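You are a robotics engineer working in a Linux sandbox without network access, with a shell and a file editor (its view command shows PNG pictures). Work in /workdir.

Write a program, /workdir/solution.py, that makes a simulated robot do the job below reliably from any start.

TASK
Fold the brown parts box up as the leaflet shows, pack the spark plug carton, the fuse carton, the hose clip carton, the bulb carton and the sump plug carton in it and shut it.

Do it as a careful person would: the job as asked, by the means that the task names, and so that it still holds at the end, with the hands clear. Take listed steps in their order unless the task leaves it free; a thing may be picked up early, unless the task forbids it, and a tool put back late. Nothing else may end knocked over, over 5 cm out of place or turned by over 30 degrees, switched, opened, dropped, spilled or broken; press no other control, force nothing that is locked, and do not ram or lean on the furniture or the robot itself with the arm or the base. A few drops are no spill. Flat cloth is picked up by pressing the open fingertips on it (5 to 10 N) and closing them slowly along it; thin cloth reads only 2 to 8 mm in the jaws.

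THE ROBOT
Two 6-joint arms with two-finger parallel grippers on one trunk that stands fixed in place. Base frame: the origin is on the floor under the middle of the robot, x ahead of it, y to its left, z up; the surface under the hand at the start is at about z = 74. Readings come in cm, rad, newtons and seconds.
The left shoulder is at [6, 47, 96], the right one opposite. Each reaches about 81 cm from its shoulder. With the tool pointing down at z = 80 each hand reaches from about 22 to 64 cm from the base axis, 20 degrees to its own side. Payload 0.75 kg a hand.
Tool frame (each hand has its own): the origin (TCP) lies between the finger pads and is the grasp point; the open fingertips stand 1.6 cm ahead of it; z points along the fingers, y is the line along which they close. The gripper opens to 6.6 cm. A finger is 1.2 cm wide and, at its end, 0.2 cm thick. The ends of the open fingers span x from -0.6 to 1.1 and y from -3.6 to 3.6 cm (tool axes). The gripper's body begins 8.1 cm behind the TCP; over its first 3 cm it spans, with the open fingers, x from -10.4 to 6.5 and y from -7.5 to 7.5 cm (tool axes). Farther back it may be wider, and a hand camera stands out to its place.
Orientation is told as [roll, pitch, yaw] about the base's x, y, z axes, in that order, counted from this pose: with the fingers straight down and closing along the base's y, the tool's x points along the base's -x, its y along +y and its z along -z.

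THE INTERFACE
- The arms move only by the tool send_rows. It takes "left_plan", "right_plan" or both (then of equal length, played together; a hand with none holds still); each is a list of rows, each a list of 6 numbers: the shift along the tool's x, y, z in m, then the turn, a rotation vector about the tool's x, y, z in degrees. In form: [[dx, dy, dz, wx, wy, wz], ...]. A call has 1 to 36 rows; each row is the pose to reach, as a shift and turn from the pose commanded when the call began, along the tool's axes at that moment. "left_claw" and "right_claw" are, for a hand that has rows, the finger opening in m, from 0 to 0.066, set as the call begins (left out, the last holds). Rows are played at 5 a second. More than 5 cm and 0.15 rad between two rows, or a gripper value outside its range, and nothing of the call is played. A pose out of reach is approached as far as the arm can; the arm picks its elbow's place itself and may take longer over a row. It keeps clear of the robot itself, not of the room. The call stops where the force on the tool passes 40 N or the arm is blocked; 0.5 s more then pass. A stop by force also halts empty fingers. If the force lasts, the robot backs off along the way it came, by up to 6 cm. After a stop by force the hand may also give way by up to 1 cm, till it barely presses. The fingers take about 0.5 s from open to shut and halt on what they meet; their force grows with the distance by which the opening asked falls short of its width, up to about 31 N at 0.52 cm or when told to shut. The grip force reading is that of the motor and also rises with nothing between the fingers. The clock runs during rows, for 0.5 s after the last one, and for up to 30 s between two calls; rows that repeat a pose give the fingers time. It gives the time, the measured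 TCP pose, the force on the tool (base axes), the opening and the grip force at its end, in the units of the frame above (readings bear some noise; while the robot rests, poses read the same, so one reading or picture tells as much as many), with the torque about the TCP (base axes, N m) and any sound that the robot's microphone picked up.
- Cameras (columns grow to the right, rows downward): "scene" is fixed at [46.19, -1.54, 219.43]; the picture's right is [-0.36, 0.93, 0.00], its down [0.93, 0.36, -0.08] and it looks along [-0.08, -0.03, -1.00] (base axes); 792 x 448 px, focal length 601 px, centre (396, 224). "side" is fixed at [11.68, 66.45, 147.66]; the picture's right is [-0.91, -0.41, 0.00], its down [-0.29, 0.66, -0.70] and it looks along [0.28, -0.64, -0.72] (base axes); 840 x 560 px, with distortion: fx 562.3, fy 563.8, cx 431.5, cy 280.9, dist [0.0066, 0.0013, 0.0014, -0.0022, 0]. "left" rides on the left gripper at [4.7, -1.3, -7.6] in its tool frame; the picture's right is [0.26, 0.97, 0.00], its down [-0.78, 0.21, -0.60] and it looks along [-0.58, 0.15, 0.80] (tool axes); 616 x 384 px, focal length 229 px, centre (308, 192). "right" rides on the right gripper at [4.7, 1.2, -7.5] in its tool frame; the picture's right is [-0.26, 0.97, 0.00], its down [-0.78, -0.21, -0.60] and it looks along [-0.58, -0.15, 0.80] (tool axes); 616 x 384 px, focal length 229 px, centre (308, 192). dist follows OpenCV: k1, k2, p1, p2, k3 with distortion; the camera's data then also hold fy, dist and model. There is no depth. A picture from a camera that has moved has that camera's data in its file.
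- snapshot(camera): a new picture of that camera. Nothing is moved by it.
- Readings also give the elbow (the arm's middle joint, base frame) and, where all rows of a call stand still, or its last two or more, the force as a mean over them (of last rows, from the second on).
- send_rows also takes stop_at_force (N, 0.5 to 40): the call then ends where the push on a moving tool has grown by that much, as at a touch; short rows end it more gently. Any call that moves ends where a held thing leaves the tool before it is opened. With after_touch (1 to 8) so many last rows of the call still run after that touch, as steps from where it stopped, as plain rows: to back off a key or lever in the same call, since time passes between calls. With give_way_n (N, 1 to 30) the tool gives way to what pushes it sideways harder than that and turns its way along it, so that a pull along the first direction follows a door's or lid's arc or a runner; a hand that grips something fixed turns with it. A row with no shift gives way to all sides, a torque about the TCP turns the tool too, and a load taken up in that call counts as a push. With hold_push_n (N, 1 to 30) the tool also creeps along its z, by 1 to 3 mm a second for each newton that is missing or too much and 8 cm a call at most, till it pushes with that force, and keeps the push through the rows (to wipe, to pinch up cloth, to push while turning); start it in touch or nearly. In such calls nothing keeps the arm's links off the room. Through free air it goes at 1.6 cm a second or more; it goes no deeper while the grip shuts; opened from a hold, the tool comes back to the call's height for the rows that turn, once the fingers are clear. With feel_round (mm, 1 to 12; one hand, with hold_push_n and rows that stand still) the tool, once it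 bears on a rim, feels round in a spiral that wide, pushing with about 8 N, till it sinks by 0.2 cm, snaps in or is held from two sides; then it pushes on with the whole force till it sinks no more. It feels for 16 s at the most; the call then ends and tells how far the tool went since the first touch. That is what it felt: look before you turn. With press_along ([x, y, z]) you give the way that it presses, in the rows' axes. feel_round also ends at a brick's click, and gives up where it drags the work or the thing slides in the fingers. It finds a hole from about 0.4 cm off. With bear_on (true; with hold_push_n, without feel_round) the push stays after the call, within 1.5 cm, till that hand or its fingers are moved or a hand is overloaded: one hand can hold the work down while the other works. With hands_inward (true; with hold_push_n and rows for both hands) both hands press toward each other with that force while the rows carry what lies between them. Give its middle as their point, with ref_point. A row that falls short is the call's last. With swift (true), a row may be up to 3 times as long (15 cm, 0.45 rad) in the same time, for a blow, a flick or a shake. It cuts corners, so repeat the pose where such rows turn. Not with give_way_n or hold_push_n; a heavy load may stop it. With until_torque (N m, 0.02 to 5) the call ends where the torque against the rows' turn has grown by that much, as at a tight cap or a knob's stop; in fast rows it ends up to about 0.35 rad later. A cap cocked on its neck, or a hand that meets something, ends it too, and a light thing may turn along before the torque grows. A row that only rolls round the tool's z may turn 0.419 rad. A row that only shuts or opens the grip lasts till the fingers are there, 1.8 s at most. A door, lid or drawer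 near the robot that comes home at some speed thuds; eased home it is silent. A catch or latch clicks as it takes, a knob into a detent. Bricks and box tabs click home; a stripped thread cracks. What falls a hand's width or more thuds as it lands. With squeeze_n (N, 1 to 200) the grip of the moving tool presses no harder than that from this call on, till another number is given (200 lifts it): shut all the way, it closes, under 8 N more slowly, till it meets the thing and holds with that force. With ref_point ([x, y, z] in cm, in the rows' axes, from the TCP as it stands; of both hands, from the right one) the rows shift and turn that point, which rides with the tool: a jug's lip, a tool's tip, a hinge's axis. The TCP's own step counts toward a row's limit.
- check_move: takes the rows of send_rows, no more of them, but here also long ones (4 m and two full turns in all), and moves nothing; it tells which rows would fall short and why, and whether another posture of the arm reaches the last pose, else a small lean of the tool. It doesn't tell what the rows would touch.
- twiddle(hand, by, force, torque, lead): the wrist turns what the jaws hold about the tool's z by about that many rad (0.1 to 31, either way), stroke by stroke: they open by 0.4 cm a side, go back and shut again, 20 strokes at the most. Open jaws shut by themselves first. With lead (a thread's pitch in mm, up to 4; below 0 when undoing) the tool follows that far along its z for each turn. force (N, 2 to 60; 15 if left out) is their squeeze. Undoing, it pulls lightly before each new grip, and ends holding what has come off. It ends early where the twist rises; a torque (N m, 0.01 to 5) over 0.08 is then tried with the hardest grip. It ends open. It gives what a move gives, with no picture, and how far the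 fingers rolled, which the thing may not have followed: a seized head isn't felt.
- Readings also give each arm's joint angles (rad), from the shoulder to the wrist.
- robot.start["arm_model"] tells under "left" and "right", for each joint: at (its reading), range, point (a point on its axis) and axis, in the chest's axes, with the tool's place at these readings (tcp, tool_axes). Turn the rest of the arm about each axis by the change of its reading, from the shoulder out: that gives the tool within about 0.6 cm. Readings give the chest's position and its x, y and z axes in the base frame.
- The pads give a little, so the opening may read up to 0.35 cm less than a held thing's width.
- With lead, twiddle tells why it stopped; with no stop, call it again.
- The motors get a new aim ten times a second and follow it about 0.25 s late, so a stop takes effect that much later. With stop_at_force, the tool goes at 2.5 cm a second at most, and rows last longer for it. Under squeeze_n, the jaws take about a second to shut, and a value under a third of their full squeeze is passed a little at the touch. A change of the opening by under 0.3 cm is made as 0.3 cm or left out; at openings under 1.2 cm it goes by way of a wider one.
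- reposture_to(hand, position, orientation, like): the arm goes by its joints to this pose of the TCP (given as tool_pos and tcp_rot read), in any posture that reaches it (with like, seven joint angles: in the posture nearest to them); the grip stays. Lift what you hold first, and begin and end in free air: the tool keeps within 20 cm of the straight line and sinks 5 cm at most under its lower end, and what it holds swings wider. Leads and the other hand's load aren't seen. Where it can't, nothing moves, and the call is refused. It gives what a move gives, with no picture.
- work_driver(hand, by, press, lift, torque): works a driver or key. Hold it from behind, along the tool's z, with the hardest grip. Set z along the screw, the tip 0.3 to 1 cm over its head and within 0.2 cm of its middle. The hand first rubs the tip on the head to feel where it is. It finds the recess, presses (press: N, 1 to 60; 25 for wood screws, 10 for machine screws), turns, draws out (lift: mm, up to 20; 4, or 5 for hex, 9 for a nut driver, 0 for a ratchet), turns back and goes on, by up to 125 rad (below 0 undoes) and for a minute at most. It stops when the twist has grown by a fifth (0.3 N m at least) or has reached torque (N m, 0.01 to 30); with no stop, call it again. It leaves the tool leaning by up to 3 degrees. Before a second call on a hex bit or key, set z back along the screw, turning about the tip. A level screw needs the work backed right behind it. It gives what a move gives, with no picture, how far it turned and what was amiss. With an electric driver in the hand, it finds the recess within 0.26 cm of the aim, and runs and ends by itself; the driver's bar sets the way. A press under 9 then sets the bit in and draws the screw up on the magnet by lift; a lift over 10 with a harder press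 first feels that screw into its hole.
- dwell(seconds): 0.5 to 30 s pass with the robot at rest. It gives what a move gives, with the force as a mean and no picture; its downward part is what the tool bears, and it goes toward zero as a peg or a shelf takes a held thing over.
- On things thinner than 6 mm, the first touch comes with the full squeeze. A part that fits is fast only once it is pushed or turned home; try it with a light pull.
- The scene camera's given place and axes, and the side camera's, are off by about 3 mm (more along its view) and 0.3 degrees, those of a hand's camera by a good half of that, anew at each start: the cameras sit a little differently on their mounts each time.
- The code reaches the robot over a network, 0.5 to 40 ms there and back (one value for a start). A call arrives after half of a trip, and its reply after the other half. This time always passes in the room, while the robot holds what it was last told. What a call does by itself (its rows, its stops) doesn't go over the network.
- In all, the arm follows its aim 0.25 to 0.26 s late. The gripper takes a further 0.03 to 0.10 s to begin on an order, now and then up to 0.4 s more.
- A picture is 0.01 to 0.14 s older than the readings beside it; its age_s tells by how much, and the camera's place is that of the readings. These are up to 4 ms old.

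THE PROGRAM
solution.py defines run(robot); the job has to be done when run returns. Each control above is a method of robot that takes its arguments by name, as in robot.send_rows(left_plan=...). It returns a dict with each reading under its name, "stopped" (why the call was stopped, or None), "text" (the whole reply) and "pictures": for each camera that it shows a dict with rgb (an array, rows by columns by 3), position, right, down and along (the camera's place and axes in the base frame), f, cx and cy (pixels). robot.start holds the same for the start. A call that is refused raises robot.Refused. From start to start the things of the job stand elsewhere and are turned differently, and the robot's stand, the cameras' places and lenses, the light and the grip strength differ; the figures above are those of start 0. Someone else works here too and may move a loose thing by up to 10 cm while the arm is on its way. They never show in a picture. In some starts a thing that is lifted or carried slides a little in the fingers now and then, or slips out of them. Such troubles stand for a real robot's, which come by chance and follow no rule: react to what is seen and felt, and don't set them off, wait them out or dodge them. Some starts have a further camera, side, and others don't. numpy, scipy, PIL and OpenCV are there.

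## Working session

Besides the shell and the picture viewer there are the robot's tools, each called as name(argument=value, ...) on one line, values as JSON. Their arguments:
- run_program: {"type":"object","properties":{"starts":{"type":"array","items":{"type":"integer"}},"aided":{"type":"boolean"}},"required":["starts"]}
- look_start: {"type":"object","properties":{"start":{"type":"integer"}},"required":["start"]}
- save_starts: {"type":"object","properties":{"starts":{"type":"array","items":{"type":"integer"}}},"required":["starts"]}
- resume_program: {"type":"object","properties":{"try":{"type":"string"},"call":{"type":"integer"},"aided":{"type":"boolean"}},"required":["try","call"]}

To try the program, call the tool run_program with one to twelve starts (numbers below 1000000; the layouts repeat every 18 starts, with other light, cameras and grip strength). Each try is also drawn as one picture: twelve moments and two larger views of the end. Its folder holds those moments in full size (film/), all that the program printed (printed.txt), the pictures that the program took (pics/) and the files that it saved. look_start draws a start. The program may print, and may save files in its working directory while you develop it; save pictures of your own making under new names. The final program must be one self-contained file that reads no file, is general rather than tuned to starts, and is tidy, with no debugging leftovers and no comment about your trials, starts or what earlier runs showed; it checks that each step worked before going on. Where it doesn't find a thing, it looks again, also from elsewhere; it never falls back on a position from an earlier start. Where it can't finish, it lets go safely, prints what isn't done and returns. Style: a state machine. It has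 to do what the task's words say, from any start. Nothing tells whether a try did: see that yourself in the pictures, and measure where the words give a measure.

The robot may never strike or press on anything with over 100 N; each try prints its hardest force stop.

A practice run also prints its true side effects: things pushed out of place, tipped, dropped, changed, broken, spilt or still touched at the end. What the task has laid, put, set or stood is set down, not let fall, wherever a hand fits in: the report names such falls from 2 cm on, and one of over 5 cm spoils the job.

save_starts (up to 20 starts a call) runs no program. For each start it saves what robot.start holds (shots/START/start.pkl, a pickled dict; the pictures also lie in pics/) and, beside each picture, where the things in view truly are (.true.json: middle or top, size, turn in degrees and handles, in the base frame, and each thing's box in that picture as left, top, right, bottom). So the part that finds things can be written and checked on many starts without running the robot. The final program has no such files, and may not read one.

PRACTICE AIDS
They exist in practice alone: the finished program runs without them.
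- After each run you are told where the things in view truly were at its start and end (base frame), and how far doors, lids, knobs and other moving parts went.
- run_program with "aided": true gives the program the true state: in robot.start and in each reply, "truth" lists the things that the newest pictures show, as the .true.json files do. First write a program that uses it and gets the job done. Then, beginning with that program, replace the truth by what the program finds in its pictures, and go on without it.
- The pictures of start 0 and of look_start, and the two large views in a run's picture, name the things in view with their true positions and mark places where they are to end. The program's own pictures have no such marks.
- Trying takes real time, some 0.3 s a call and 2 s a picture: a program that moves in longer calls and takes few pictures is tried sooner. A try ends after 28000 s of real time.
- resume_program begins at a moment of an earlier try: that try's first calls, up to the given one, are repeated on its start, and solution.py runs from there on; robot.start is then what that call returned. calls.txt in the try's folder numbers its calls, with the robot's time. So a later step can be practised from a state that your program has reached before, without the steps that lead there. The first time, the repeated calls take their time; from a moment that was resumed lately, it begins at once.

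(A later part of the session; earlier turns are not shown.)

```bash
cd /workdir/runs; for d in 076_*; do echo "== $d pries: $(awk '/start_panel/{if(n!="")printf "%s ",c; n=1; c=0} /ground/{c++} END{print c}' $d/out.txt) clamp: $(grep -c clamp_front $d/trace.txt) clicks: $(grep -c click $d/out.txt) slides $(grep -c 'slide\[' $d/out.txt)"; grep -h "Could not\|Not done\|force on\|blocked\|Error" $d/out.txt | cut -c1-170; done; cat 076_start28/out.txt | cut -c1-220; sed -n '/^pack @/,$p' 076_start20/out.txt | cut -c1-220
```

```text
== 076_start19 pries: 1 1 1 1 1 1 clamp: 5 clicks: 1 slides 0
== 076_start20 pries: 3 1 1 1 1 1 clamp: 7 clicks: 1 slides 0
Could not shut the lid: the lid does not stay shut
Could not shut the lid: the lid does not stay shut
Could not shut the lid: the right arm cannot reach [37.0, 14.0, 84.0]
Not done: shut the lid
== 076_start24 pries: 1 1 1 1 1 1 clamp: 7 clicks: 1 slides 0
== 076_start25 pries: 1 1 1 1 1 1 clamp: 5 clicks: 1 slides 0
== 076_start27 pries: 1 1 1 1 1 1 clamp: 5 clicks: 1 slides 0
Could not shut the lid: the lid does not stay shut
== 076_start28 pries: 0 0 clamp: 0 clicks: 0 slides 0
Could not fold the sides up: stopped in row 14 (left hand): the held thing left the tool; the commanded pose is now the measured one
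Could not fold the sides up: the fingers missed the near front ear
Could not fold the sides up: the fingers missed the near front ear
Not done: fold the sides up; turn the front ears in; roll the front wall over the ears; turn the back ears in; fold the lid's wings and flap; raise the back wall; pack th
== 076_start29 pries: 1 1 1 1 1 1 clamp: 7 clicks: 1 slides 0
== 076_start30 pries: 1 1 1 1 1 1 clamp: 5 clicks: 1 slides 0
== 076_start31 pries: 1 1 1 1 1 1 clamp: 5 clicks: 1 slides 4
== 076_start32 pries: 1 1 1 1 1 1 clamp: 5 clicks: 1 slides 0
== 076_start34 pries: 1 1 1 1 1 1 clamp: 5 clicks: 1 slides 0
== 076_start36 pries: 1 1 1 1 1 1 clamp: 5 clicks: 1 slides 0
survey @0 t=0
       box [42.07  4.6 ] 186.3 err [-0.53 -0.2 ] 0.3
       left [-1.07 -0.32 -0.03  4.02  1.77  3.78] [0.17 0.06 0.04] [ 0.12 -0.   -0.11]
       right [ 1.51  0.45 -0.42 -4.57  1.46  2.36] [-0.19  0.14  0.09] [ 0.13 -0.11  0.08]
       spark plug [31.01 30.63 75.15] [9.  2.3 2.3] err [-0.59 -0.27  0.05] 1 tilt 0
       fuse [63.76 34.28 75.  ] [7.  2.8 2. ] err [-0.54 -0.02  0.  ] 2 tilt 0
       hose clip [34.8  41.47 75.2 ] [6.5 3.4 2.4] err [-0.5  -0.13  0.  ] 1 tilt 0
       bulb [ 25.32 -39.54  75.1 ] [6.  3.4 2.2] err [-0.48 -0.44  0.  ] -2 tilt 0
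       sump plug [ 53.48 -40.97  75.1 ] [5.5 4.  2.2] err [-0.22 -0.27  0.  ] 3 tilt 0
sides @34 t=71
  set_aside['spark plug'] @34 t=71
    transfer['spark plug'] @34 t=71
      spot@37 moved 0.1 spark plug [31.04 30.71 75.15] [9.  2.3 2.3] err [-0.56 -0.19  0.05] 0 tilt 0
   !! call 43 stopped: stopped in row 14 (left hand): the held thing left the tool; the commanded pose is now the measured one | clock: 91.5 left_tool_pos: [42.92, 32.43, 82.46] left_tcp_rot: [0.052, 0.019, -1.138] left_
Could not fold the sides up: stopped in row 14 (left hand): the held thing left the tool; the commanded pose is now the measured one
come_clear @43 t=92
take_stock['SIDES'] @51 t=102
      look@52 box [42.09  4.61] 186.2 err [-0.51 -0.19] 0.2 
       spark plug [40.49 32.16 75.15] [9.  2.3 2.3] err [-0.41 -0.04  0.05] 5 tilt 0
       fuse [63.71 34.28 75.  ] [7.  2.8 2. ] err [-0.59 -0.02  0.  ] 2 tilt 0
       hose clip [34.82 41.48 75.2 ] [6.5 3.4 2.4] err [-0.48 -0.12  0.  ] 1 tilt 0
       bulb [ 25.31 -39.52  75.1 ] [6.  3.4 2.2] err [-0.49 -0.42  0.  ] -3 tilt 0
       sump plug [ 53.46 -40.95  75.1 ] [5.5 4.  2.2] err [-0.24 -0.25  0.  ] 1 tilt 0
      look@56 box [42.08  4.58] 186.2 err [-0.52 -0.22] 0.2 near side=0(0.0) near front ear=10(-0.0) far side=-0(0.0) far front ear=-0(-0.0)
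sides @56 t=108
  set_aside['spark plug'] @56 t=108
    transfer['spark plug'] @56 t=108
      spot@59 moved 0.3 spark plug [40.36 31.85 75.15] [9.  2.3 2.3] err [-0.54 -0.35  0.05] 1 tilt 0
      set_down['spark plug'] @65 t=123
      spot@78 moved 0.3 spark plug [45.67 34.02 75.15] [9.  2.3 2.3] err [-0.63 -0.38  0.05] -0 tilt 0
  drag_box @78 t=136
      look@83 box [42.06  4.62] 186.2 err [-0.54 -0.18] 0.2 near front ear=9(-0.0)
      look@91 box [40.58  3.24] 180.7 err [-0.52 -0.26] -0.3 near front ear=9(0.0)
  hold_down['right', 2.5] @91 t=156
      look@96 box [40.64  3.22] 180.7 err [-0.46 -0.28] -0.3 near front ear=9(0.0)
  raise_side[1] @100 t=165
    start_panel['left', 46, 0.9] @100 t=165
Could not fold the sides up: the fingers missed the near front ear
come_clear @105 t=175
take_stock['SIDES'] @115 t=195
      look@116 box [40.62  3.27] 180.7 err [-0.48 -0.23] -0.3 near front ear=9(-0.0)
       spark plug [45.76 34.28 75.15] [9.  2.3 2.3] err [-0.54 -0.12  0.05] 1 tilt 0
       fuse [63.79 34.28 75.  ] [7.  2.8 2. ] err [-0.51 -0.02  0.  ] 3 tilt 0
       hose clip [34.8 41.5 75.2] [6.5 3.4 2.4] err [-0.5 -0.1  0. ] 2 tilt 0
       bulb [ 25.34 -39.56  75.1 ] [6.  3.4 2.2] err [-0.46 -0.46  0.  ] -3 tilt 0
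       sump plug [ 53.44 -40.99  75.1 ] [5.5 4.  2.2] err [-0.26 -0.29  0.  ] 2 tilt 0
      look@120 box [40.62  3.24] 180.7 err [-0.48 -0.26] -0.3 near side=-0(0.1) near front ear=13(-0.0) far side=0(0.1) far front ear=-0(-0.0)
sides @120 t=200
  hold_down['right', 2.5] @120 t=200
      look@125 box [40.62  3.26] 180.7 err [-0.48 -0.24] -0.3 near front ear=13(-0.0)
  raise_side[1] @132 t=218
    start_panel['left', 46, 0.9] @132 t=218
Could not fold the sides up: the fingers missed the near front ear
come_clear @137 t=228
Not done: fold the sides up; turn the front ears in; roll the front wall over the ears; turn the back ears in; fold the lid's wings and flap; raise the back wall; pack the cartons; shut the lid
end @147 t=248 real 494 cpu 19
pack @518 t=878
  pack_carton['spark plug'] @518 t=878
    transfer['spark plug'] @518 t=878
      spot@523 moved 0.5 spark plug [26.61 41.73 75.15] [9.  2.3 2.3] err [-0.39 -0.07  0.05] -1 tilt 0
      set_down['spark plug'] @529 t=898
      spot@542 moved 0.1 spark plug [39.86  5.09 75.45] [9.  2.3 2.3] err [-0.14 -0.01  0.05] -1 tilt 0
      look@544 box [36.04  2.24] 181.2 err [-0.16  0.04] 0.2 top=84(91.4) lid=0(12.6) near front ear=82(89.6) near wing=101(91.5)
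  pack_carton['fuse'] @544 t=912
    transfer['fuse'] @544 t=912
      spot@547 moved 0.3 fuse [42.56 44.62 75.  ] [7.  2.8 2. ] err [-0.24  0.02  0.  ] 1 tilt 0
      set_down['fuse'] @556 t=930
      spot@569 moved 0.5 fuse [30.95  5.1  75.3 ] [7.  2.8 2. ] err [-0.25  0.1   0.  ] 0 tilt 0
      look@571 box [35.99  2.45] 180.9 err [-0.11  0.15] -0.1 top=84(91.4) lid=0(12.6) near front ear=81(89.6) near wing=101(91.5)
  pack_carton['hose clip'] @571 t=945
    transfer['hose clip'] @571 t=945
      spot@574 moved 0.3 hose clip [53.97 31.76 75.2 ] [6.5 3.4 2.4] err [-0.23  0.06  0.  ] 0 tilt 0
      set_down['hose clip'] @583 t=963
      spot@595 moved 0.3 hose clip [36.2  -0.62 75.5 ] [6.5 3.4 2.4] err [ 0.   -0.12  0.  ] -1 tilt 0
      look@597 box [36.02  2.44] 180.9 err [-0.08  0.14] -0.1 top=84(91.4) near front ear=82(89.6) near wing=100(91.5)
  pack_carton['bulb'] @597 t=975
    transfer['bulb'] @597 t=975
      spot@602 moved 0.1 bulb [ 44.16 -41.08  75.1 ] [6.  3.4 2.2] err [-0.04 -0.08  0.  ] 0 tilt 0
      set_down['bulb'] @609 t=1002
      spot@622 moved 0.7 bulb [40.54 -0.74 75.4 ] [6.  3.4 2.2] err [-0.06 -0.04  0.  ] 3 tilt 0
      look@624 box [36.    2.46] 180.8 err [-0.1   0.16] -0.2 top=83(91.4) near wing=100(91.5)
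  pack_carton['sump plug'] @624 t=1017
    transfer['sump plug'] @624 t=1017
      spot@628 moved 0.0 sump plug [ 34.07 -43.9   75.1 ] [5.5 4.  2.2] err [0.07 0.1  0.  ] -1 tilt 0
      set_down['sump plug'] @634 t=1038
      spot@647 moved 0.4 sump plug [31.14 -0.42 75.4 ] [5.5 4.  2.2] err [-0.16 -0.12  0.  ] 1 tilt 0
      look@649 box [36.04  2.42] 180.8 err [-0.06  0.12] -0.2 top=83(91.4) near front ear=82(89.6) near wing=100(91.4)
shut @649 t=1052
  close_lid @651 t=1061
      look@676 box [36.39  2.26] 182.0 err [-0.11  0.16] -0.0 top=83(90.9) lid=96(56.1) flap=90(-2.4) near wing=100(91.1)
Could not shut the lid: the lid does not stay shut
come_clear @680 t=1123
take_stock['SHUT'] @686 t=1130
      look@687 box [36.41  2.17] 182.0 err [-0.09  0.07] 0.0 top=83(90.9) lid=97(53.3) flap=90(-1.9) near wing=100(91.1)
       spark plug [39.86  5.09 75.45] [9.  2.3 2.3] err [-0.44 -0.11  0.05] -2 tilt 0
       fuse [30.95  5.1  75.3 ] [7.  2.8 2. ] err [-0.55  0.3   0.  ] -1 tilt 0
       hose clip [36.2  -0.62 75.5 ] [6.5 3.4 2.4] err [-0.5   0.28  0.  ] -3 tilt 0
       bulb [40.54 -0.74 75.4 ] [6.  3.4 2.2] err [-0.56  0.26  0.  ] 2 tilt 0
       sump plug [31.14 -0.42 75.4 ] [5.5 4.  2.2] err [-0.56  0.38  0.  ] -0 tilt 0
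      look@691 box [36.42  2.15] 182.2 err [-0.08  0.05] 0.2 top=82(90.9) back=93(39.1) lid=77(53.3) flap=90(-1.9) near back ear=98(89.1) near wing=100(91.1)
shut @691 t=1134
  close_lid @691 t=1134
      look@715 box [37.31 12.63] 182.2 err [ 0.01 -2.97] 0.2 back=88(52.0) lid=84(54.1) flap=90(-2.1) near wing=100(86.7)
Could not shut the lid: the lid does not stay shut
come_clear @719 t=1192
take_stock['SHUT'] @725 t=1198
      look@726 box [37.31 12.65] 182.0 err [ 0.01 -2.95] -0.0 back=86(52.0) lid=86(54.1) flap=90(-2.1) near wing=100(86.7)
       spark plug [39.86  5.09 75.45] [9.  2.3 2.3] err [ -1.34 -13.41   0.05] -2 tilt 0
       fuse [30.95  5.1  75.3 ] [7.  2.8 2. ] err [ -1.35 -13.1    0.  ] -1 tilt 0
       hose clip [36.2  -0.62 75.5 ] [6.5 3.4 2.4] err [ -1.3  -12.62   0.  ] -1 tilt 0
       bulb [40.54 -0.74 75.4 ] [6.  3.4 2.2] err [ -1.46 -13.84   0.  ] 3 tilt 0
       sump plug [31.14 -0.42 75.4 ] [5.5 4.  2.2] err [ -1.26 -12.92   0.  ] -0 tilt 0
      look@730 box [37.26 12.66] 181.8 err [-0.04 -2.94] -0.2 back=87(52.0) lid=21(54.1) flap=90(-2.1) near wing=100(86.7)
shut @730 t=1202
  close_lid @730 t=1202
Could not shut the lid: the right arm cannot reach [37.0, 14.0, 84.0]
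come_clear @743 t=1228
Not done: shut the lid
end @752 t=1246 real 2200 cpu 43
```

```bash
cd /workdir; ls; ls runs | tail -20; wc -l src/*.py; cat dev/stub.py
```

```text
dev
pics
runs
shots
solution.py
src
start0
074_start25
074_start26
074_start27
074_start28
074_start31
074_start33
074_start35
075_start19
076_start19
076_start20
076_start24
076_start25
076_start27
076_start28
076_start29
076_start30
076_start31
076_start32
076_start34
076_start36
   87 src/a_geometry.py
  464 src/b_vision.py
  283 src/c_motion.py
  285 src/d_workplace.py
  225 src/e_cartons.py
  379 src/f_folding.py
  187 src/g_job.py
 1910 total
import sys; sys.path.insert(0,'/workdir/dev')
from devjob import *
@practice
def run(g):
    g.run()
```

```bash
cd /workdir; cat src/g_*.py
```

```text
# ---------------------------------------------------------------- the job

class State(Enum):
    SURVEY = 'find the blank and calibrate the arms'
    SIDES = 'fold the sides up'
    FRONT_EARS = 'turn the front ears in'
    FRONT_WALL = 'roll the front wall over the ears'
    BACK_EARS = 'turn the back ears in'
    LID_PANELS = "fold the lid's wings and flap"
    BACK_WALL = 'raise the back wall'
    PACK = 'pack the cartons'
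    SHUT = 'shut the lid'
    DONE = 'take the hands away'


# The hinges that a step works on, with the range in which a failure may leave each.
UNSURE = {State.SIDES: {'side': (0, 111), 'front ear': (-51, 54)},
          State.FRONT_EARS: {'front ear': (-51, 120)},
          State.FRONT_WALL: {'front': (0, 93)},
          State.BACK_EARS: {'back ear': (-45, 120)},
          State.LID_PANELS: {'wing': (0, 120), 'flap': (0, 120)},
          State.BACK_WALL: {'back': (0, 90)},
          State.SHUT: {'back': (0, 93), 'lid': (0, 93)}}


class Job(Folding):
    """The state machine: each state does its step, checks it and names the next state."""

    TRIES = 3

    def run(self, state=State.SURVEY):
        failures = Counter()
        troubled = False
        while state is not State.DONE:
            try:
                if troubled and state is not State.SURVEY:
                    self.take_stock(state)
                state, troubled = getattr(self, state.name.lower())(), False
            except (Trouble, self.robot.Refused) as trouble:
                print(f'Could not {state.value}: {trouble}')
                troubled = True
                failures[state, len(self.packed)] += 1
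                self.come_clear()
                if failures[state, len(self.packed)] >= self.TRIES:
                    steps = list(State)
                    print('Not done:', '; '.join(step.value for step in steps[steps.index(state):-1]))
                    return
        print('The box is folded, packed and shut.')

    def come_clear(self):
        """Ease off, let go of whatever is held, and take both hands away."""
        for arm in self.arms:
            try:
                if self.carrying and self.carrying[0] is arm:
                    self.put_back()
                self.play(arm.line([arm.goal], push=NO_PUSH, rest=2))
                if arm.gap > 0.05:
                    self.play(arm.line([arm.goal], claw=min(arm.gap + 2.5, OPEN), rest=2))
                if arm.goal.p[2] < TABLE + 20:
                    self.draw_back(arm, 6)
                    self.rise(arm, 6)
            except (Trouble, self.robot.Refused) as trouble:
                print(f'Could not free the {arm.name} hand: {trouble}')
        for arm in self.arms:
            try:
                self.stow(arm)
            except (Trouble, self.robot.Refused) as trouble:
                print(f'Could not stow the {arm.name} hand: {trouble}')

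    def take_stock(self, state):
        """Find everything anew after a failure, with the folds that the failed step may have changed."""
        self.look()
        self.find_cartons()
        self.stand_by(self.front)
        self.look({hinge: span for hinge in HINGES for name, span in UNSURE.get(state, {}).items()
                   if hinge in (name, sided(name, 1), sided(name, -1))})

    def overbend(self, hinge, crease, top, low, aim):
        """Crease a hinge until it rests at no less than an angle, farther over each time."""
        for _ in range(3):
            if self.box.angle[hinge] >= low:
                return
            crease(top)
            top = min(top + max(0, aim - self.box.angle[hinge]) / 0.6, top + 15, 168)
        if self.box.angle[hinge] < low - 6:
            raise Trouble(f'the {hinge} springs back to {self.box.angle[hinge]:.0f} degrees')

    def survey(self):
        for arm in self.arms:
            self.reposture(arm, vec(20, 66 * arm.side, 104))
        self.scene_pose = None
        self.find_blank()
        self.calibrate_on_blank()
        self.find_cartons()
        return State.SIDES

    def sides(self):
        self.bring_box_to(FOLDING_PLACE)
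        self.hold_down(self.rear, 2.5)
        for side in (1, -1):
            self.stand_by(self.front)
            if self.box.angle[sided('side', side)] < 50:
                self.raise_side(side)
            self.overbend(sided('side', side), partial(self.crease_side, side), 150, 84, 92)
        self.let_go(self.rear)
        return State.FRONT_EARS

    def front_ears(self):
        self.bring_box_to(FOLDING_PLACE)
        self.hold_down(self.rear, 15)
        for side in (-1, 1):
            self.overbend(sided('front ear', side), partial(self.turn_front_ear, side), 151, 79, 88)
        self.swing(self.front, self.tool((0, -19, 11), lean(12, -Y)), claw=4.6)
        self.let_go(self.rear)
        return State.FRONT_WALL

    def front_wall(self):
        self.bring_box_to(FOLDING_PLACE)
        self.hold_down(self.rear, 2.5)
        if self.box.angle['inner'] < 40:
            self.raise_front()
        self.roll_front()
        self.clamp_front()
        self.latch_front()
        sprung = dict(self.box.angle)
        self.box.angle.update(zip(FRONT_CHAIN, (90, 90, 90)))
        if self.look({'front': (35, 95)})['front'] < 80:
            self.box.angle = sprung
            raise Trouble('the tabs do not hold')
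        return State.BACK_EARS

    def back_ears(self):
        self.bring_box_to(FOLDING_PLACE, 1.6)
        self.reach(self.front, self.on_wall_top(-6, 7), 4, 0, 0.4)
        self.press_wall_top(22)
        for side in (1, -1):
            self.overbend(sided('back ear', side), partial(self.sweep_back_ear, side), 156, 86, 95)
        self.stand_by(self.rear)
        self.let_go(self.front, 5)
        return State.LID_PANELS

    def lid_panels(self):
        self.look()
        self.bring_box_to(LID_PLACE, y=19.8)
        self.hold_down(self.front, 15.5, 38)
        wings = [(sided('wing', side), Edge(vec(side * 9.69, 19.8, 0), side * X, 4.51, Y, -Y, 6.4, 7, 10), 28, 10, 150, 87, 95)
                 for side in (1, -1)]
        flap = ('flap', Edge(vec(0, 26.49, 0), Y, 4.51, X, X, 6.4, 7, 9), 0, 30, 124, 68, 76)
        for hinge, edge, aside, last_tilt, top, low, aim in wings + [flap]:
            self.stand_by(self.rear, edge.x)
            edge = self.start_panel(self.rear, edge, [hinge], 42, 0.35)
            crease = partial(self.crease_lid_panel, hinge, edge, aside=aside, last_tilt=last_tilt)
            self.overbend(hinge, crease, top, low, aim)
        self.let_go(self.front)
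        return State.BACK_WALL

    def back_wall(self):
        self.bring_box_to(PACKING_PLACE, 1.2)
        if self.box.angle['back'] < 25:
            self.hold_down(self.front, 0, 22)
            self.lift_lid()
            self.raise_back()
            self.let_go(self.front, 12)
            self.box.angle['back'] = 45
            if self.look({'back': (0, 90)}, self.front)['back'] < 25:
                raise Trouble('the back wall stays down')
        return State.PACK

    def pack(self):
        for carton in self.cartons:
            if carton not in self.packed:
                self.pack_carton(carton)
        return State.SHUT

    def shut(self):
        self.stow_all(but=self.front)
        self.close_lid()
        self.stand_by(self.front)
        lid = self.look({'lid': (60, 96)}, self.front)['lid']
        self.stow(*self.arms)
        if lid < 78 or self.cartons_show():
            raise Trouble('the lid does not stay shut')
        return State.DONE


def run(robot):
    Job(robot).run()
```

```bash
cd /workdir; cat src/f_*.py
```

```text
# ---------------------------------------------------------------- folding

# A flat panel as a fingertip meets it: a point on its hinge, the way out to its edge and how far that is,
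# the way along the edge to which the tool may lean, the tool's x, the opening, the tool's outward lean,
# and the push that makes the edge stick.
Edge = namedtuple('Edge', 'root out length flank x gap tilt push')
FRONT_CHAIN = ('front', 'top', 'inner')
FINGER_HALF_WIDTH = 0.6
FINGER_UNDER = 0.55  # height at which a fingertip slides under a lifted edge


def bearing(degrees):
    """Direction across the box, from the lid's way up and over toward the front."""
    return vec(0, cos(degrees), sin(degrees))


class Folding(CartonHandling):
    """The folds. Card springs back, so each one is bent well past square and held for a while."""

    SET_TIME = 9

    def edge_tip(self, edge, radius, height, tilt=None, aside=0, yaw=0):
        """The pose with the outer fingertip at a distance from the hinge and at a height."""
        tilt = tilt or edge.tilt
        fingers = -unit(Z + edge.out * sin(tilt) / cos(tilt) + edge.flank * sin(aside) / cos(aside))
        x = edge.x * cos(yaw) + edge.out * sin(yaw) * (edge.x @ edge.flank)
        return self.tool(edge.root + edge.out * radius + Z * height, fingers, x, edge.out, edge.gap)

    def pry(self, arm, edge, lift, push, curl=0.0):
        """Start a flat panel: one corner of a fingertip lifts its cut edge a little by friction,
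        then the other corner is twisted in under it and carries it up.

        Gives the edge with its root at the height at which the fingertip met the table.
        """
        holder, length, out = self.other(arm), edge.length, edge.out
        level, dipped, under = (0, 10), (14, 10), (14, -12)

        def tip(radius, height, twist=level):
            aside, yaw = twist
            return self.edge_tip(edge, radius + FINGER_HALF_WIDTH * abs(sin(yaw)),
                                 height - FINGER_HALF_WIDTH * sin(aside), aside=aside, yaw=yaw)

        def on_arc(angle, twist, loose=0.0):
            radius = length * cos(curl * angle / 2)
            return tip(radius * cos(angle) + loose, radius * sin(angle), twist)

        def press(poses, angle, force, upward, **how):
            force = -(out * cos(angle) + Z * sin(angle)) * force + (Z * cos(angle) - out * sin(angle)) * upward
            self.play(self.plan(arm, poses, force, **how),
                      self.plan(holder, [holder.goal], -force * [0.6, 0.6, 0] - 27 * Z))

        self.reach(arm, tip(length + 0.9, 1.2), 7, edge.gap)
        height = -0.2
        self.go(arm, [tip(length + 0.7, height)], -2 * Z, step=0.5, rest=2)
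        ground = height + arm.pose.p[2] - arm.goal.p[2]
        for short, force in ((0.35, 1.5), (0.1, 3), (0, push), (0, push)):
            height += np.clip((arm.force[2] - 7) / 60, -0.12, 0.3)  # on the table, but free to slide
            press([tip(length + short, height)], 0, force, -2, rest=2)
        edge = edge._replace(root=edge.root + Z * ground)
        first = math.degrees(0.8 / length)
        press([on_arc(first, level)], first, push, 1, step=0.16)
        press([on_arc(first, dipped), on_arc(first, under)], first, push, 1, turn=0.05)
        press([on_arc(lift * share, under) for share in (0.35, 0.5)], 0.35 * lift, 0.55 * push, 1, step=0.3)
        press([on_arc(lift * share, under) for share in (0.75, 1)], 0.6 * lift, 0.5 * push, 1, step=0.4, rest=3)
        press([on_arc(lift, under, 0.3)], 0, 0, 0, rest=1)
        self.go(arm, [self.edge_tip(edge, length + 1.2, length * sin(lift))], step=1)
        return edge

    def start_panel(self, arm, edge, hinges, lift, gap_needed, curl=0.0):
        """Pry until the panel's edge stays clear of the table by a gap, harder each time."""
        def is_up():
            R, t = (each[list(PANELS).index(hinges[-1])] for each in self.box.frames())
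            return (R @ (edge.root + edge.out * edge.length) + t)[2] > TABLE + gap_needed

        felt, extras = edge, [0, 1, 2.5]
        while not is_up():
            if not extras:
                raise Trouble(f'the {hinges[-1]} does not come up')
            felt = self.pry(arm, edge, lift, edge.push + extras.pop(0), curl)
            self.look({hinge: (0, 45) for hinge in hinges}, arm)
        return felt

    # ---- sides and ears

    def ear_grip(self, side, angle, back=0.0):
        """The grip on a front ear's root that stays the same while its side is raised to an angle."""
        fingers = lean(38, -Y)
        bend = math.degrees(math.atan(cos(angle) * cos(38) / sin(38)))
        up, inward = vec(side * cos(angle), 0, sin(angle)), vec(-side * sin(angle), 0, cos(angle))
        along, face = -Y * cos(bend) + inward * sin(bend), inward * cos(bend) + Y * sin(bend)
        point = vec(side * 10.17, -7.09, CARD / 2) + 3.7 * up + 1.6 * along - fingers * back
        return self.tool(point, fingers, np.cross(fingers, face), depth=1.2)

    def raise_side(self, side):
        """Lift the front ear, take hold of it and carry the side up by it."""
        arm, ear = self.front, sided('front ear', side)
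        edge = Edge(vec(side * 12.6, -7.09, 0), -Y, 5.99, -side * X, X, 4.6, 12, 7.5)
        ground = self.start_panel(arm, edge, [ear], 46, 0.9).root[2]

        def under(y, height):
            return self.tool((side * 13.87, y, ground + height), lean(38, -Y), X, -Y, 4.6)

        self.go(arm, [under(-15, 3), under(-14.2, FINGER_UNDER)], claw=4.6, step=1.5, rest=1, learn=True)
        self.go(arm, [under(-12, FINGER_UNDER - 0.1), under(-10.9, FINGER_UNDER)], step=0.5)
        self.go(arm, [self.ear_grip(side, 0, 1.3)], claw=1.6, step=0.4, rest=1)
        self.go(arm, [self.ear_grip(side, 0)], step=0.4, rest=1)
        self.pinch(arm, ear)
        for start, end, force in ((0, 15, 3), (15, 35, 4.5), (35, 60, 4.5), (60, 85, 3), (85, 108, 1)):
            way = unit(self.box.axes.T @ (self.ear_grip(side, end + 1).p - self.ear_grip(side, end - 1).p))
            self.go(arm, [self.ear_grip(side, angle) for angle in np.linspace(start, end, 5)[1:]], force * way, step=0.5)
        self.dwell(4)
        self.relax(arm)
        self.go(arm, [self.ear_grip(side, 90)], claw=OPEN, rest=1)
        self.box.angle.update({ear: -27, sided('back ear', side): -27})  # both have trailed on the table

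    def crease_side(self, side, top):
        """With the open fingers astride a raised side, press it over to an angle with the outer one."""
        arm, x = self.front, self.box.axes.T @ self.ear_grip(side, 90).R[:, 0]

        def outside(angle):
            point = (side * (10.17 + 3.9 * cos(angle) + 0.15 * sin(angle)), -2.5, 0.3 + 3.9 * sin(angle) - 0.15 * cos(angle))
            return self.tool(point, lean(38, -Y), x, side * X)

        self.go(arm, [self.tool((side * 13.8, -2.5, 3.4), lean(38, -Y), x, side * X)], claw=OPEN)
        for start, end, force in ((75, 90, 2), (90, 125, 3), (125, top, 10)):
            self.go(arm, [outside(angle) for angle in np.linspace(start, end, 4)[1:]],
                    force * vec(-side * sin(end), 0, cos(end)), step=0.5, rest=1)
        self.dwell(self.SET_TIME)
        self.go(arm, [outside(top - 10)], NO_PUSH)
        self.go(arm, [outside(angle) for angle in np.arange(top - 20, 65, -10)])
        self.rise(arm, 8)
        self.look({sided('side', side): (0, 120), sided('front ear', side): (-48, 0)}, arm)

    def turn_front_ear(self, side, top):
        """Grip an upright ear from above and swing it in about its hinge."""
        arm, ear = self.front, sided('front ear', side)
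        wall = self.box.angle[sided('side', side)]

        def grip(angle):
            along = vec(-side * sin(angle), -cos(angle), 0)
            return self.tool(vec(side * (10.17 + 4 * cos(wall)), -7.09, 3.2) + 4.7 * along, -Z, -side * along)

        first = max(self.box.angle[ear], -14)
        self.reach(arm, grip(first), 6, 6.2 if first < 50 else 3, 0.2)
        self.pinch(arm, ear)
        self.go(arm, [grip(angle) for angle in (*np.arange(first + 10, top, 10), top)], step=0.8, turn=0.11, rest=1)
        self.dwell(self.SET_TIME)
        self.go(arm, [grip(angle) for angle in (*np.arange(top - 10, 90, -10), 88)], step=0.8, turn=0.11, rest=1)
        self.go(arm, [arm.goal], claw=2, rest=2)
        self.rise(arm, 7)
        self.look({ear: (0, 130)}, arm)

    def sweep_back_ear(self, side, top):
        """Push a back ear round with the closed fingers."""
        arm = self.rear

        def behind(angle, clear=0.0):
            along, inward = vec(-side * sin(angle), cos(angle), 0), vec(-side * cos(angle), -sin(angle), 0)
            point = vec(side * 10.17, 7.09, 2.1) + 4.6 * along - inward * (0.7 + clear)
            return self.tool(point, lean(35, Y - 0.4 * side * X))

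        first = self.box.angle[sided('back ear', side)] - 25
        self.reach(arm, behind(first - 5, 1.3), 7, 0, 0.4)
        self.go(arm, [behind(angle) for angle in (*np.arange(first, top, 15), top)],
                vec(-side * cos(top), -sin(top), 0), rest=1)
        self.dwell(self.SET_TIME)
        self.go(arm, [behind(angle) for angle in np.arange(top - 10, 55, -15)], NO_PUSH)
        self.rise(arm, 8)
        self.look({sided('back ear', side): (0, 130)}, arm)

    # ---- the rolled front wall

    @staticmethod
    def on_inner_wall(folds, along, off=0.0, x=5.6):
        """A point on the inner wall, given the angles of front wall, wall top and inner wall."""
        front, top, inner = 180 - np.cumsum(folds)
        return (vec(x, -7.42, CARD / 2) + 5.3 * bearing(front) + 0.68 * bearing(top)
                + along * bearing(inner) + off * bearing(inner + 90))

    def inner_grip(self, folds, back=0.0):
        return self.tool(self.on_inner_wall(folds, 2.9 + back), lean(90 - sum(folds), -Y), depth=1.2)

    def inner_grips(self, start, end, count=3):
        return [self.inner_grip(folds) for folds in np.linspace(start, end, count + 1)[1:]]

    def raise_front(self):
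        """Lift the inner wall's edge, take hold of it, stand the front wall up and crease the inner wall."""
        arm = self.front
        edge = Edge(vec(0, -7.42, 0), -Y, 11.15, X, X, 4.6, 12, 6)
        ground = self.start_panel(arm, edge, ['front', 'inner'], 36, 0.9, curl=0.6).root[2]

        def under(point):
            return self.tool(point, lean(45, -Y), X, -Y, 4.6)

        self.swing(arm, under((5.6, -20.5, 4)), claw=4.6)
        self.go(arm, [under((5.6, -19.5, ground + FINGER_UNDER))], rest=1, learn=True)
        self.go(arm, [under((5.6, -17.6, ground + FINGER_UNDER - 0.1)), under(self.on_inner_wall((14, 5, 5), 3.7, 0.3))],
                1.5 * Y, step=0.5)
        taken, upright, bent, over, rest = (32, 7, 6), (87, 6, 5), (55, 8, 35), (27, 10, 83), (42, 6, 47)
        self.go(arm, [self.inner_grip(taken, 1.2)], claw=1.6, step=0.5, rest=1)
        self.go(arm, [self.inner_grip(taken)], NO_PUSH, step=0.4, rest=1)
        self.pinch(arm, 'inner wall')
        self.go(arm, self.inner_grips(taken, upright, 5), 2 * Y, step=0.7)
        self.dwell(4)
        self.go(arm, self.inner_grips(upright, bent) + self.inner_grips(bent, over), -2 * Z, step=0.4)
        self.dwell(5)
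        self.go(arm, self.inner_grips(over, rest), NO_PUSH)
        self.go(arm, [self.inner_grip(rest, 1), self.inner_grip(rest, 5)], claw=4)
        self.box.angle.update(zip(FRONT_CHAIN, rest))

    def astride_front(self, folds, shift=0.0):
        """Pose and opening with one finger on the inner wall and the other low on the front wall."""
        upright = folds if folds[0] >= 86 else (86, 14, 56)
        foot = vec(5.6, -7.42, CARD / 2) + 2.7 * bearing(180 - upright[0]) + 0.15 * bearing(270 - upright[0])
        span = self.on_inner_wall(upright, 3, 0.15) - foot
        tilt, gap = np.clip(math.degrees(math.atan2(span[2], span[1])), 0, 60), np.linalg.norm(span)
        return self.tool(self.on_inner_wall(folds, 3, 0.15) + shift, lean(tilt, -Y), X, Y, gap), gap

    def roll_front(self):
        """Close the fingers astride the front wall, so that the inner wall curls down over the ears."""
        arm, rest = self.front, (42, 6, 47)
        approach = [self.astride_front(rest, shift)[0] for shift in (vec(0, -7, 6), vec(0, -6, 1), -3 * Y)]
        self.go(arm, approach, claw=self.astride_front(rest)[1], step=2, rest=1)
        self.go(arm, [self.astride_front(folds)[0] for folds in (rest, (58, 8, 49), (72, 11, 52), (86, 14, 56))],
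                vec(0, 1.5, -2), step=0.7)
        for folds in ((88, 15, 70), (88, 16, 85), (88, 18, 100), (88, 22, 115), (88, 35, 120)):
            pose, gap = self.astride_front(folds)
            self.go(arm, [pose], -3 * Z * (folds[2] < 110), claw=gap, step=0.5, turn=0.06, rest=1)
            if arm.force[2] > 22:
                raise Trouble('the inner wall jams')

    def clamp_front(self):
        """Squeeze the rolled wall shut; the fingertips follow its foot down, and the tabs ride over the floor."""
        arm = self.front

        def astride(y, z, inward=0.3):
            return self.tool((5.4, y, z), lean(22, X + inward * Y))

        self.box.angle.update(zip(FRONT_CHAIN, (52, 35, 82)))  # as it springs back if it is let go
        self.go(arm, [astride(-6.7, 2.8, 0)], -2 * Z, claw=2.6, rest=1)
        self.go(arm, [astride(-6.35, 2.3)], -3 * Z, claw=3.3, step=0.4, rest=1)
        self.go(arm, [astride(-6.5, 1.7)], claw=2.2, step=0.3, rest=1)
        for _ in range(12):
            self.go(arm, [astride(-6.9, 1.0)], -2 * Z, claw=0, step=0.3, rest=7)
            if 0.5 < arm.gap < 1.15:
                return self.go(arm, [astride(-7.05, 1.0, 0)], -6 * Z, rest=1)
            self.go(arm, [astride(-6.6, 0.5 + 0.6 * arm.gap)], NO_PUSH, claw=min(arm.gap + 0.6, OPEN), rest=2)
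        raise Trouble('the front wall does not close up')

    def latch_front(self):
        """Let the rear hand keep the tabs over their slots, while the front hand presses them home.

        Its fingertips stand askew: one corner pushes the tab, the other bears on the floor behind the slot.
        """
        front, rear = self.front, self.rear

        def at_tab(y, z):
            return self.tool((-5.9, y, z), lean(44, Y + 0.36 * X), vec(1, -0.36, 0.12))

        self.relax(rear)
        self.go(rear, [self.tool((0, 2.5, 1.5), lean(30, Y)), at_tab(0, 1.5), at_tab(-4.8, 1.05)],
                step=1.5, rest=1, learn=True)
        self.go(rear, [at_tab(-6.4, 0.85)], -2 * Y, step=0.3, rest=2)
        self.go(rear, [at_tab(-6.4, 0.5)], vec(0, -5, -2), step=0.3, rest=2)
        self.go(rear, [rear.goal], vec(0, -5, -11), rest=2)
        self.go(front, [front.goal], NO_PUSH, claw=2.2, rest=2)
        self.draw_back(front, 8)
        self.go(front, [self.on_wall_top(-7.5, 8), self.on_wall_top(-6, 7)], claw=0, step=2, rest=1, learn=True)
        self.press_wall_top(32)
        self.go(rear, [at_tab(-6.4, 1.65)], -4 * Y, step=0.3, rest=2)
        self.dwell(2)
        self.go(rear, [at_tab(-4.8, 1.85)], NO_PUSH, step=0.3)
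        self.draw_back(rear, 6)
        self.rise(rear, 8)
        self.dwell(3)
        self.let_go(front, 5)

    def on_wall_top(self, y, z, x=4.5):
        return self.tool((x, y, z), lean(52, -Y))

    def press_wall_top(self, force, x=4.5):
        """Bear on the front wall's top with the fingers' flank, harder step by step, until the arm feels a force."""
        arm = self.front
        if not arm.push.any():
            self.go(arm, [self.on_wall_top(-6, 5.5, x)], -5 * Z, step=0.3, rest=1)
        for _ in range(4):
            missing = force - np.linalg.norm(arm.force)
            if missing < 1.5:
                return
            self.go(arm, [self.on_wall_top(-6, 5.35, x)], (arm.push[2] - 0.75 * missing) * Z, rest=3)

    # ---- wings, flap and lid

    def crease_lid_panel(self, hinge, edge, top, aside, last_tilt):
        """Slide the outer fingertip under a pried wing or flap and carry it over to an angle."""
        arm, length = self.rear, edge.length

        def outside(angle):
            radius, tipped = length - 1.1, np.interp(angle, (60, 110), (0, aside))
            return self.edge_tip(edge._replace(root=edge.root + edge.flank * tipped / 11),
                                 radius * cos(angle) + 0.15 * sin(angle), radius * sin(angle) + 0.15 * (1 - cos(angle)),
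                                 np.interp(angle, (90, 160), (edge.tilt, last_tilt)), tipped)

        self.go(arm, [self.edge_tip(edge, length + 0.9, 1.2)], claw=edge.gap, step=1.5, learn=True)
        self.go(arm, [self.edge_tip(edge, length + 0.5, 0.25)], step=0.5, rest=1)
        self.go(arm, [self.edge_tip(edge, length - 0.3, 0.2), outside(24), outside(40), outside(60)], -3 * edge.out, step=0.5)
        for start, end in ((60, top - 45), (top - 45, top)):
            self.go(arm, [outside(angle) for angle in np.linspace(start, end, 4)[1:]],
                    4 * (Z * cos(end) - edge.out * sin(end)), step=0.65, rest=int(end == top))
        self.dwell(self.SET_TIME)
        self.go(arm, [outside(angle) for angle in np.arange(top - 15, 0.6 * top - 25, -15)], NO_PUSH, step=0.9)
        self.rise(arm, 6)
        self.look({hinge: (0, 125)}, arm)

    def behind_lid(self, back, lid=0.0, along=10.5, off=0.0):
        """The pose with the closed fingertips on the lid's outer face, at these two folds."""
        point = (vec(0, 7.42, CARD / 2) + 5.27 * bearing(back) + along * bearing(back + lid)
                 + (0.15 + off) * bearing(back + lid - 90))
        return self.tool(point, lean(np.interp(back + lid, (10, 40, 120, 180), (35, 45, 45, 25)), Y))

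    def lift_lid(self):
        """Lift the lid by its flap, so that it stays far enough up for a finger to get under."""
        arm, flap, first = self.rear, self.box.angle['flap'], self.box.angle['back']

        def grip(back, out=0.0):
            direction = bearing(flap + 8 + first if back == first else max(flap, 100) + 0.6 * back)
            point = vec(0, 7.42, CARD / 2) + 19.07 * bearing(back) + (2.4 + out) * direction
            return self.tool(point, -direction, depth=1.2)

        self.reach(arm, grip(first, 1), 5, 4, 0.3)
        self.go(arm, [grip(first)])
        self.pinch(arm, 'flap')
        self.go(arm, [grip(back) for back in (9, 18, 27, 37) if back > first], Z, step=1.2, rest=1)
        self.dwell(4)
        self.go(arm, [grip(24), grip(11)], NO_PUSH, step=1.5)
        self.go(arm, [grip(11), grip(11, 5)], claw=4, step=1.5)

    def raise_back(self):
        """Get the closed fingers under the lifted lid and stand the back wall up."""
        arm, behind = self.rear, self.behind_lid
        self.swing(arm, behind(22, 0, 22), claw=0)
        self.go(arm, [behind(4, 0, 16.5)], step=2.5, learn=True)
        self.go(arm, [behind(1, 0, 15.5)], rest=1)
        self.go(arm, [behind(1.3, 0, 13.4), behind(10, 0, 11.5), *map(behind, (20, 35, 50, 65, 80, 90)), behind(90, 14)],
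                -Y, step=1.2, rest=1)
        self.dwell(self.SET_TIME)
        self.go(arm, [*map(behind, (85, 70, 55, 40)), behind(25, 0, 17)], NO_PUSH, step=2)
        self.rise(arm, 10)

    def on_flap(self, lid, flap, along=3.0):
        point = vec(0, 7.42, 5.42) + 13.8 * bearing(90 + lid) + along * bearing(90 + lid + flap) + 0.3 * bearing(lid + flap)
        return self.tool(point, lean(58, -Y))

    def close_lid(self):
        """Sweep the lid over; the front hand steadies the box, then bends the flap in past the wall."""
        front, rear, behind = self.front, self.rear, self.behind_lid
        self.reach(front, self.on_wall_top(-6, 7, 0), 4, 0, 0.4)
        self.press_wall_top(16, 0)
        self.reach(rear, behind(self.box.angle['back'] - 26, 0, 17), 8, 0, 0.5)
        self.go(rear, [behind(back) for back in (25, 40, 55, 70, 80, 88) if back > self.box.angle['back'] - 25], -Y, step=1.5)
        self.go(rear, [behind(90, lid) for lid in (10, 20, 30, 40, 50)], -2 * Z)
        self.box.angle.update(back=90, lid=50)
        self.relax(front)
        self.draw_back(front, 3)
        self.go(front, [self.on_flap(50, 50)], step=2)
        self.go(front, [self.on_flap(50, 84), self.on_flap(50, 109)], Y, step=0.6)
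        self.play(self.plan(rear, [behind(90, lid) for lid in (58, 66, 74)], -2.5 * Z, step=0.5, rest=1),
                  self.plan(front, [self.on_flap(58, 111), self.on_flap(66, 111, 2.7), self.on_flap(74, 110, 2.3)], step=0.5))
        self.go(rear, [behind(90, 80)], step=0.4, rest=1)
        self.relax(front)
        self.draw_back(front, 3.5)
        self.go(rear, [behind(90, 90)], step=0.4, rest=1)
        self.go(rear, [rear.goal], vec(0, -1, -7), rest=3)
        self.dwell(self.SET_TIME)
        self.relax(rear)
        self.go(rear, [behind(90, 90, off=12)], rest=2)
        self.box.angle.update(back=90, lid=90, flap=90)
```

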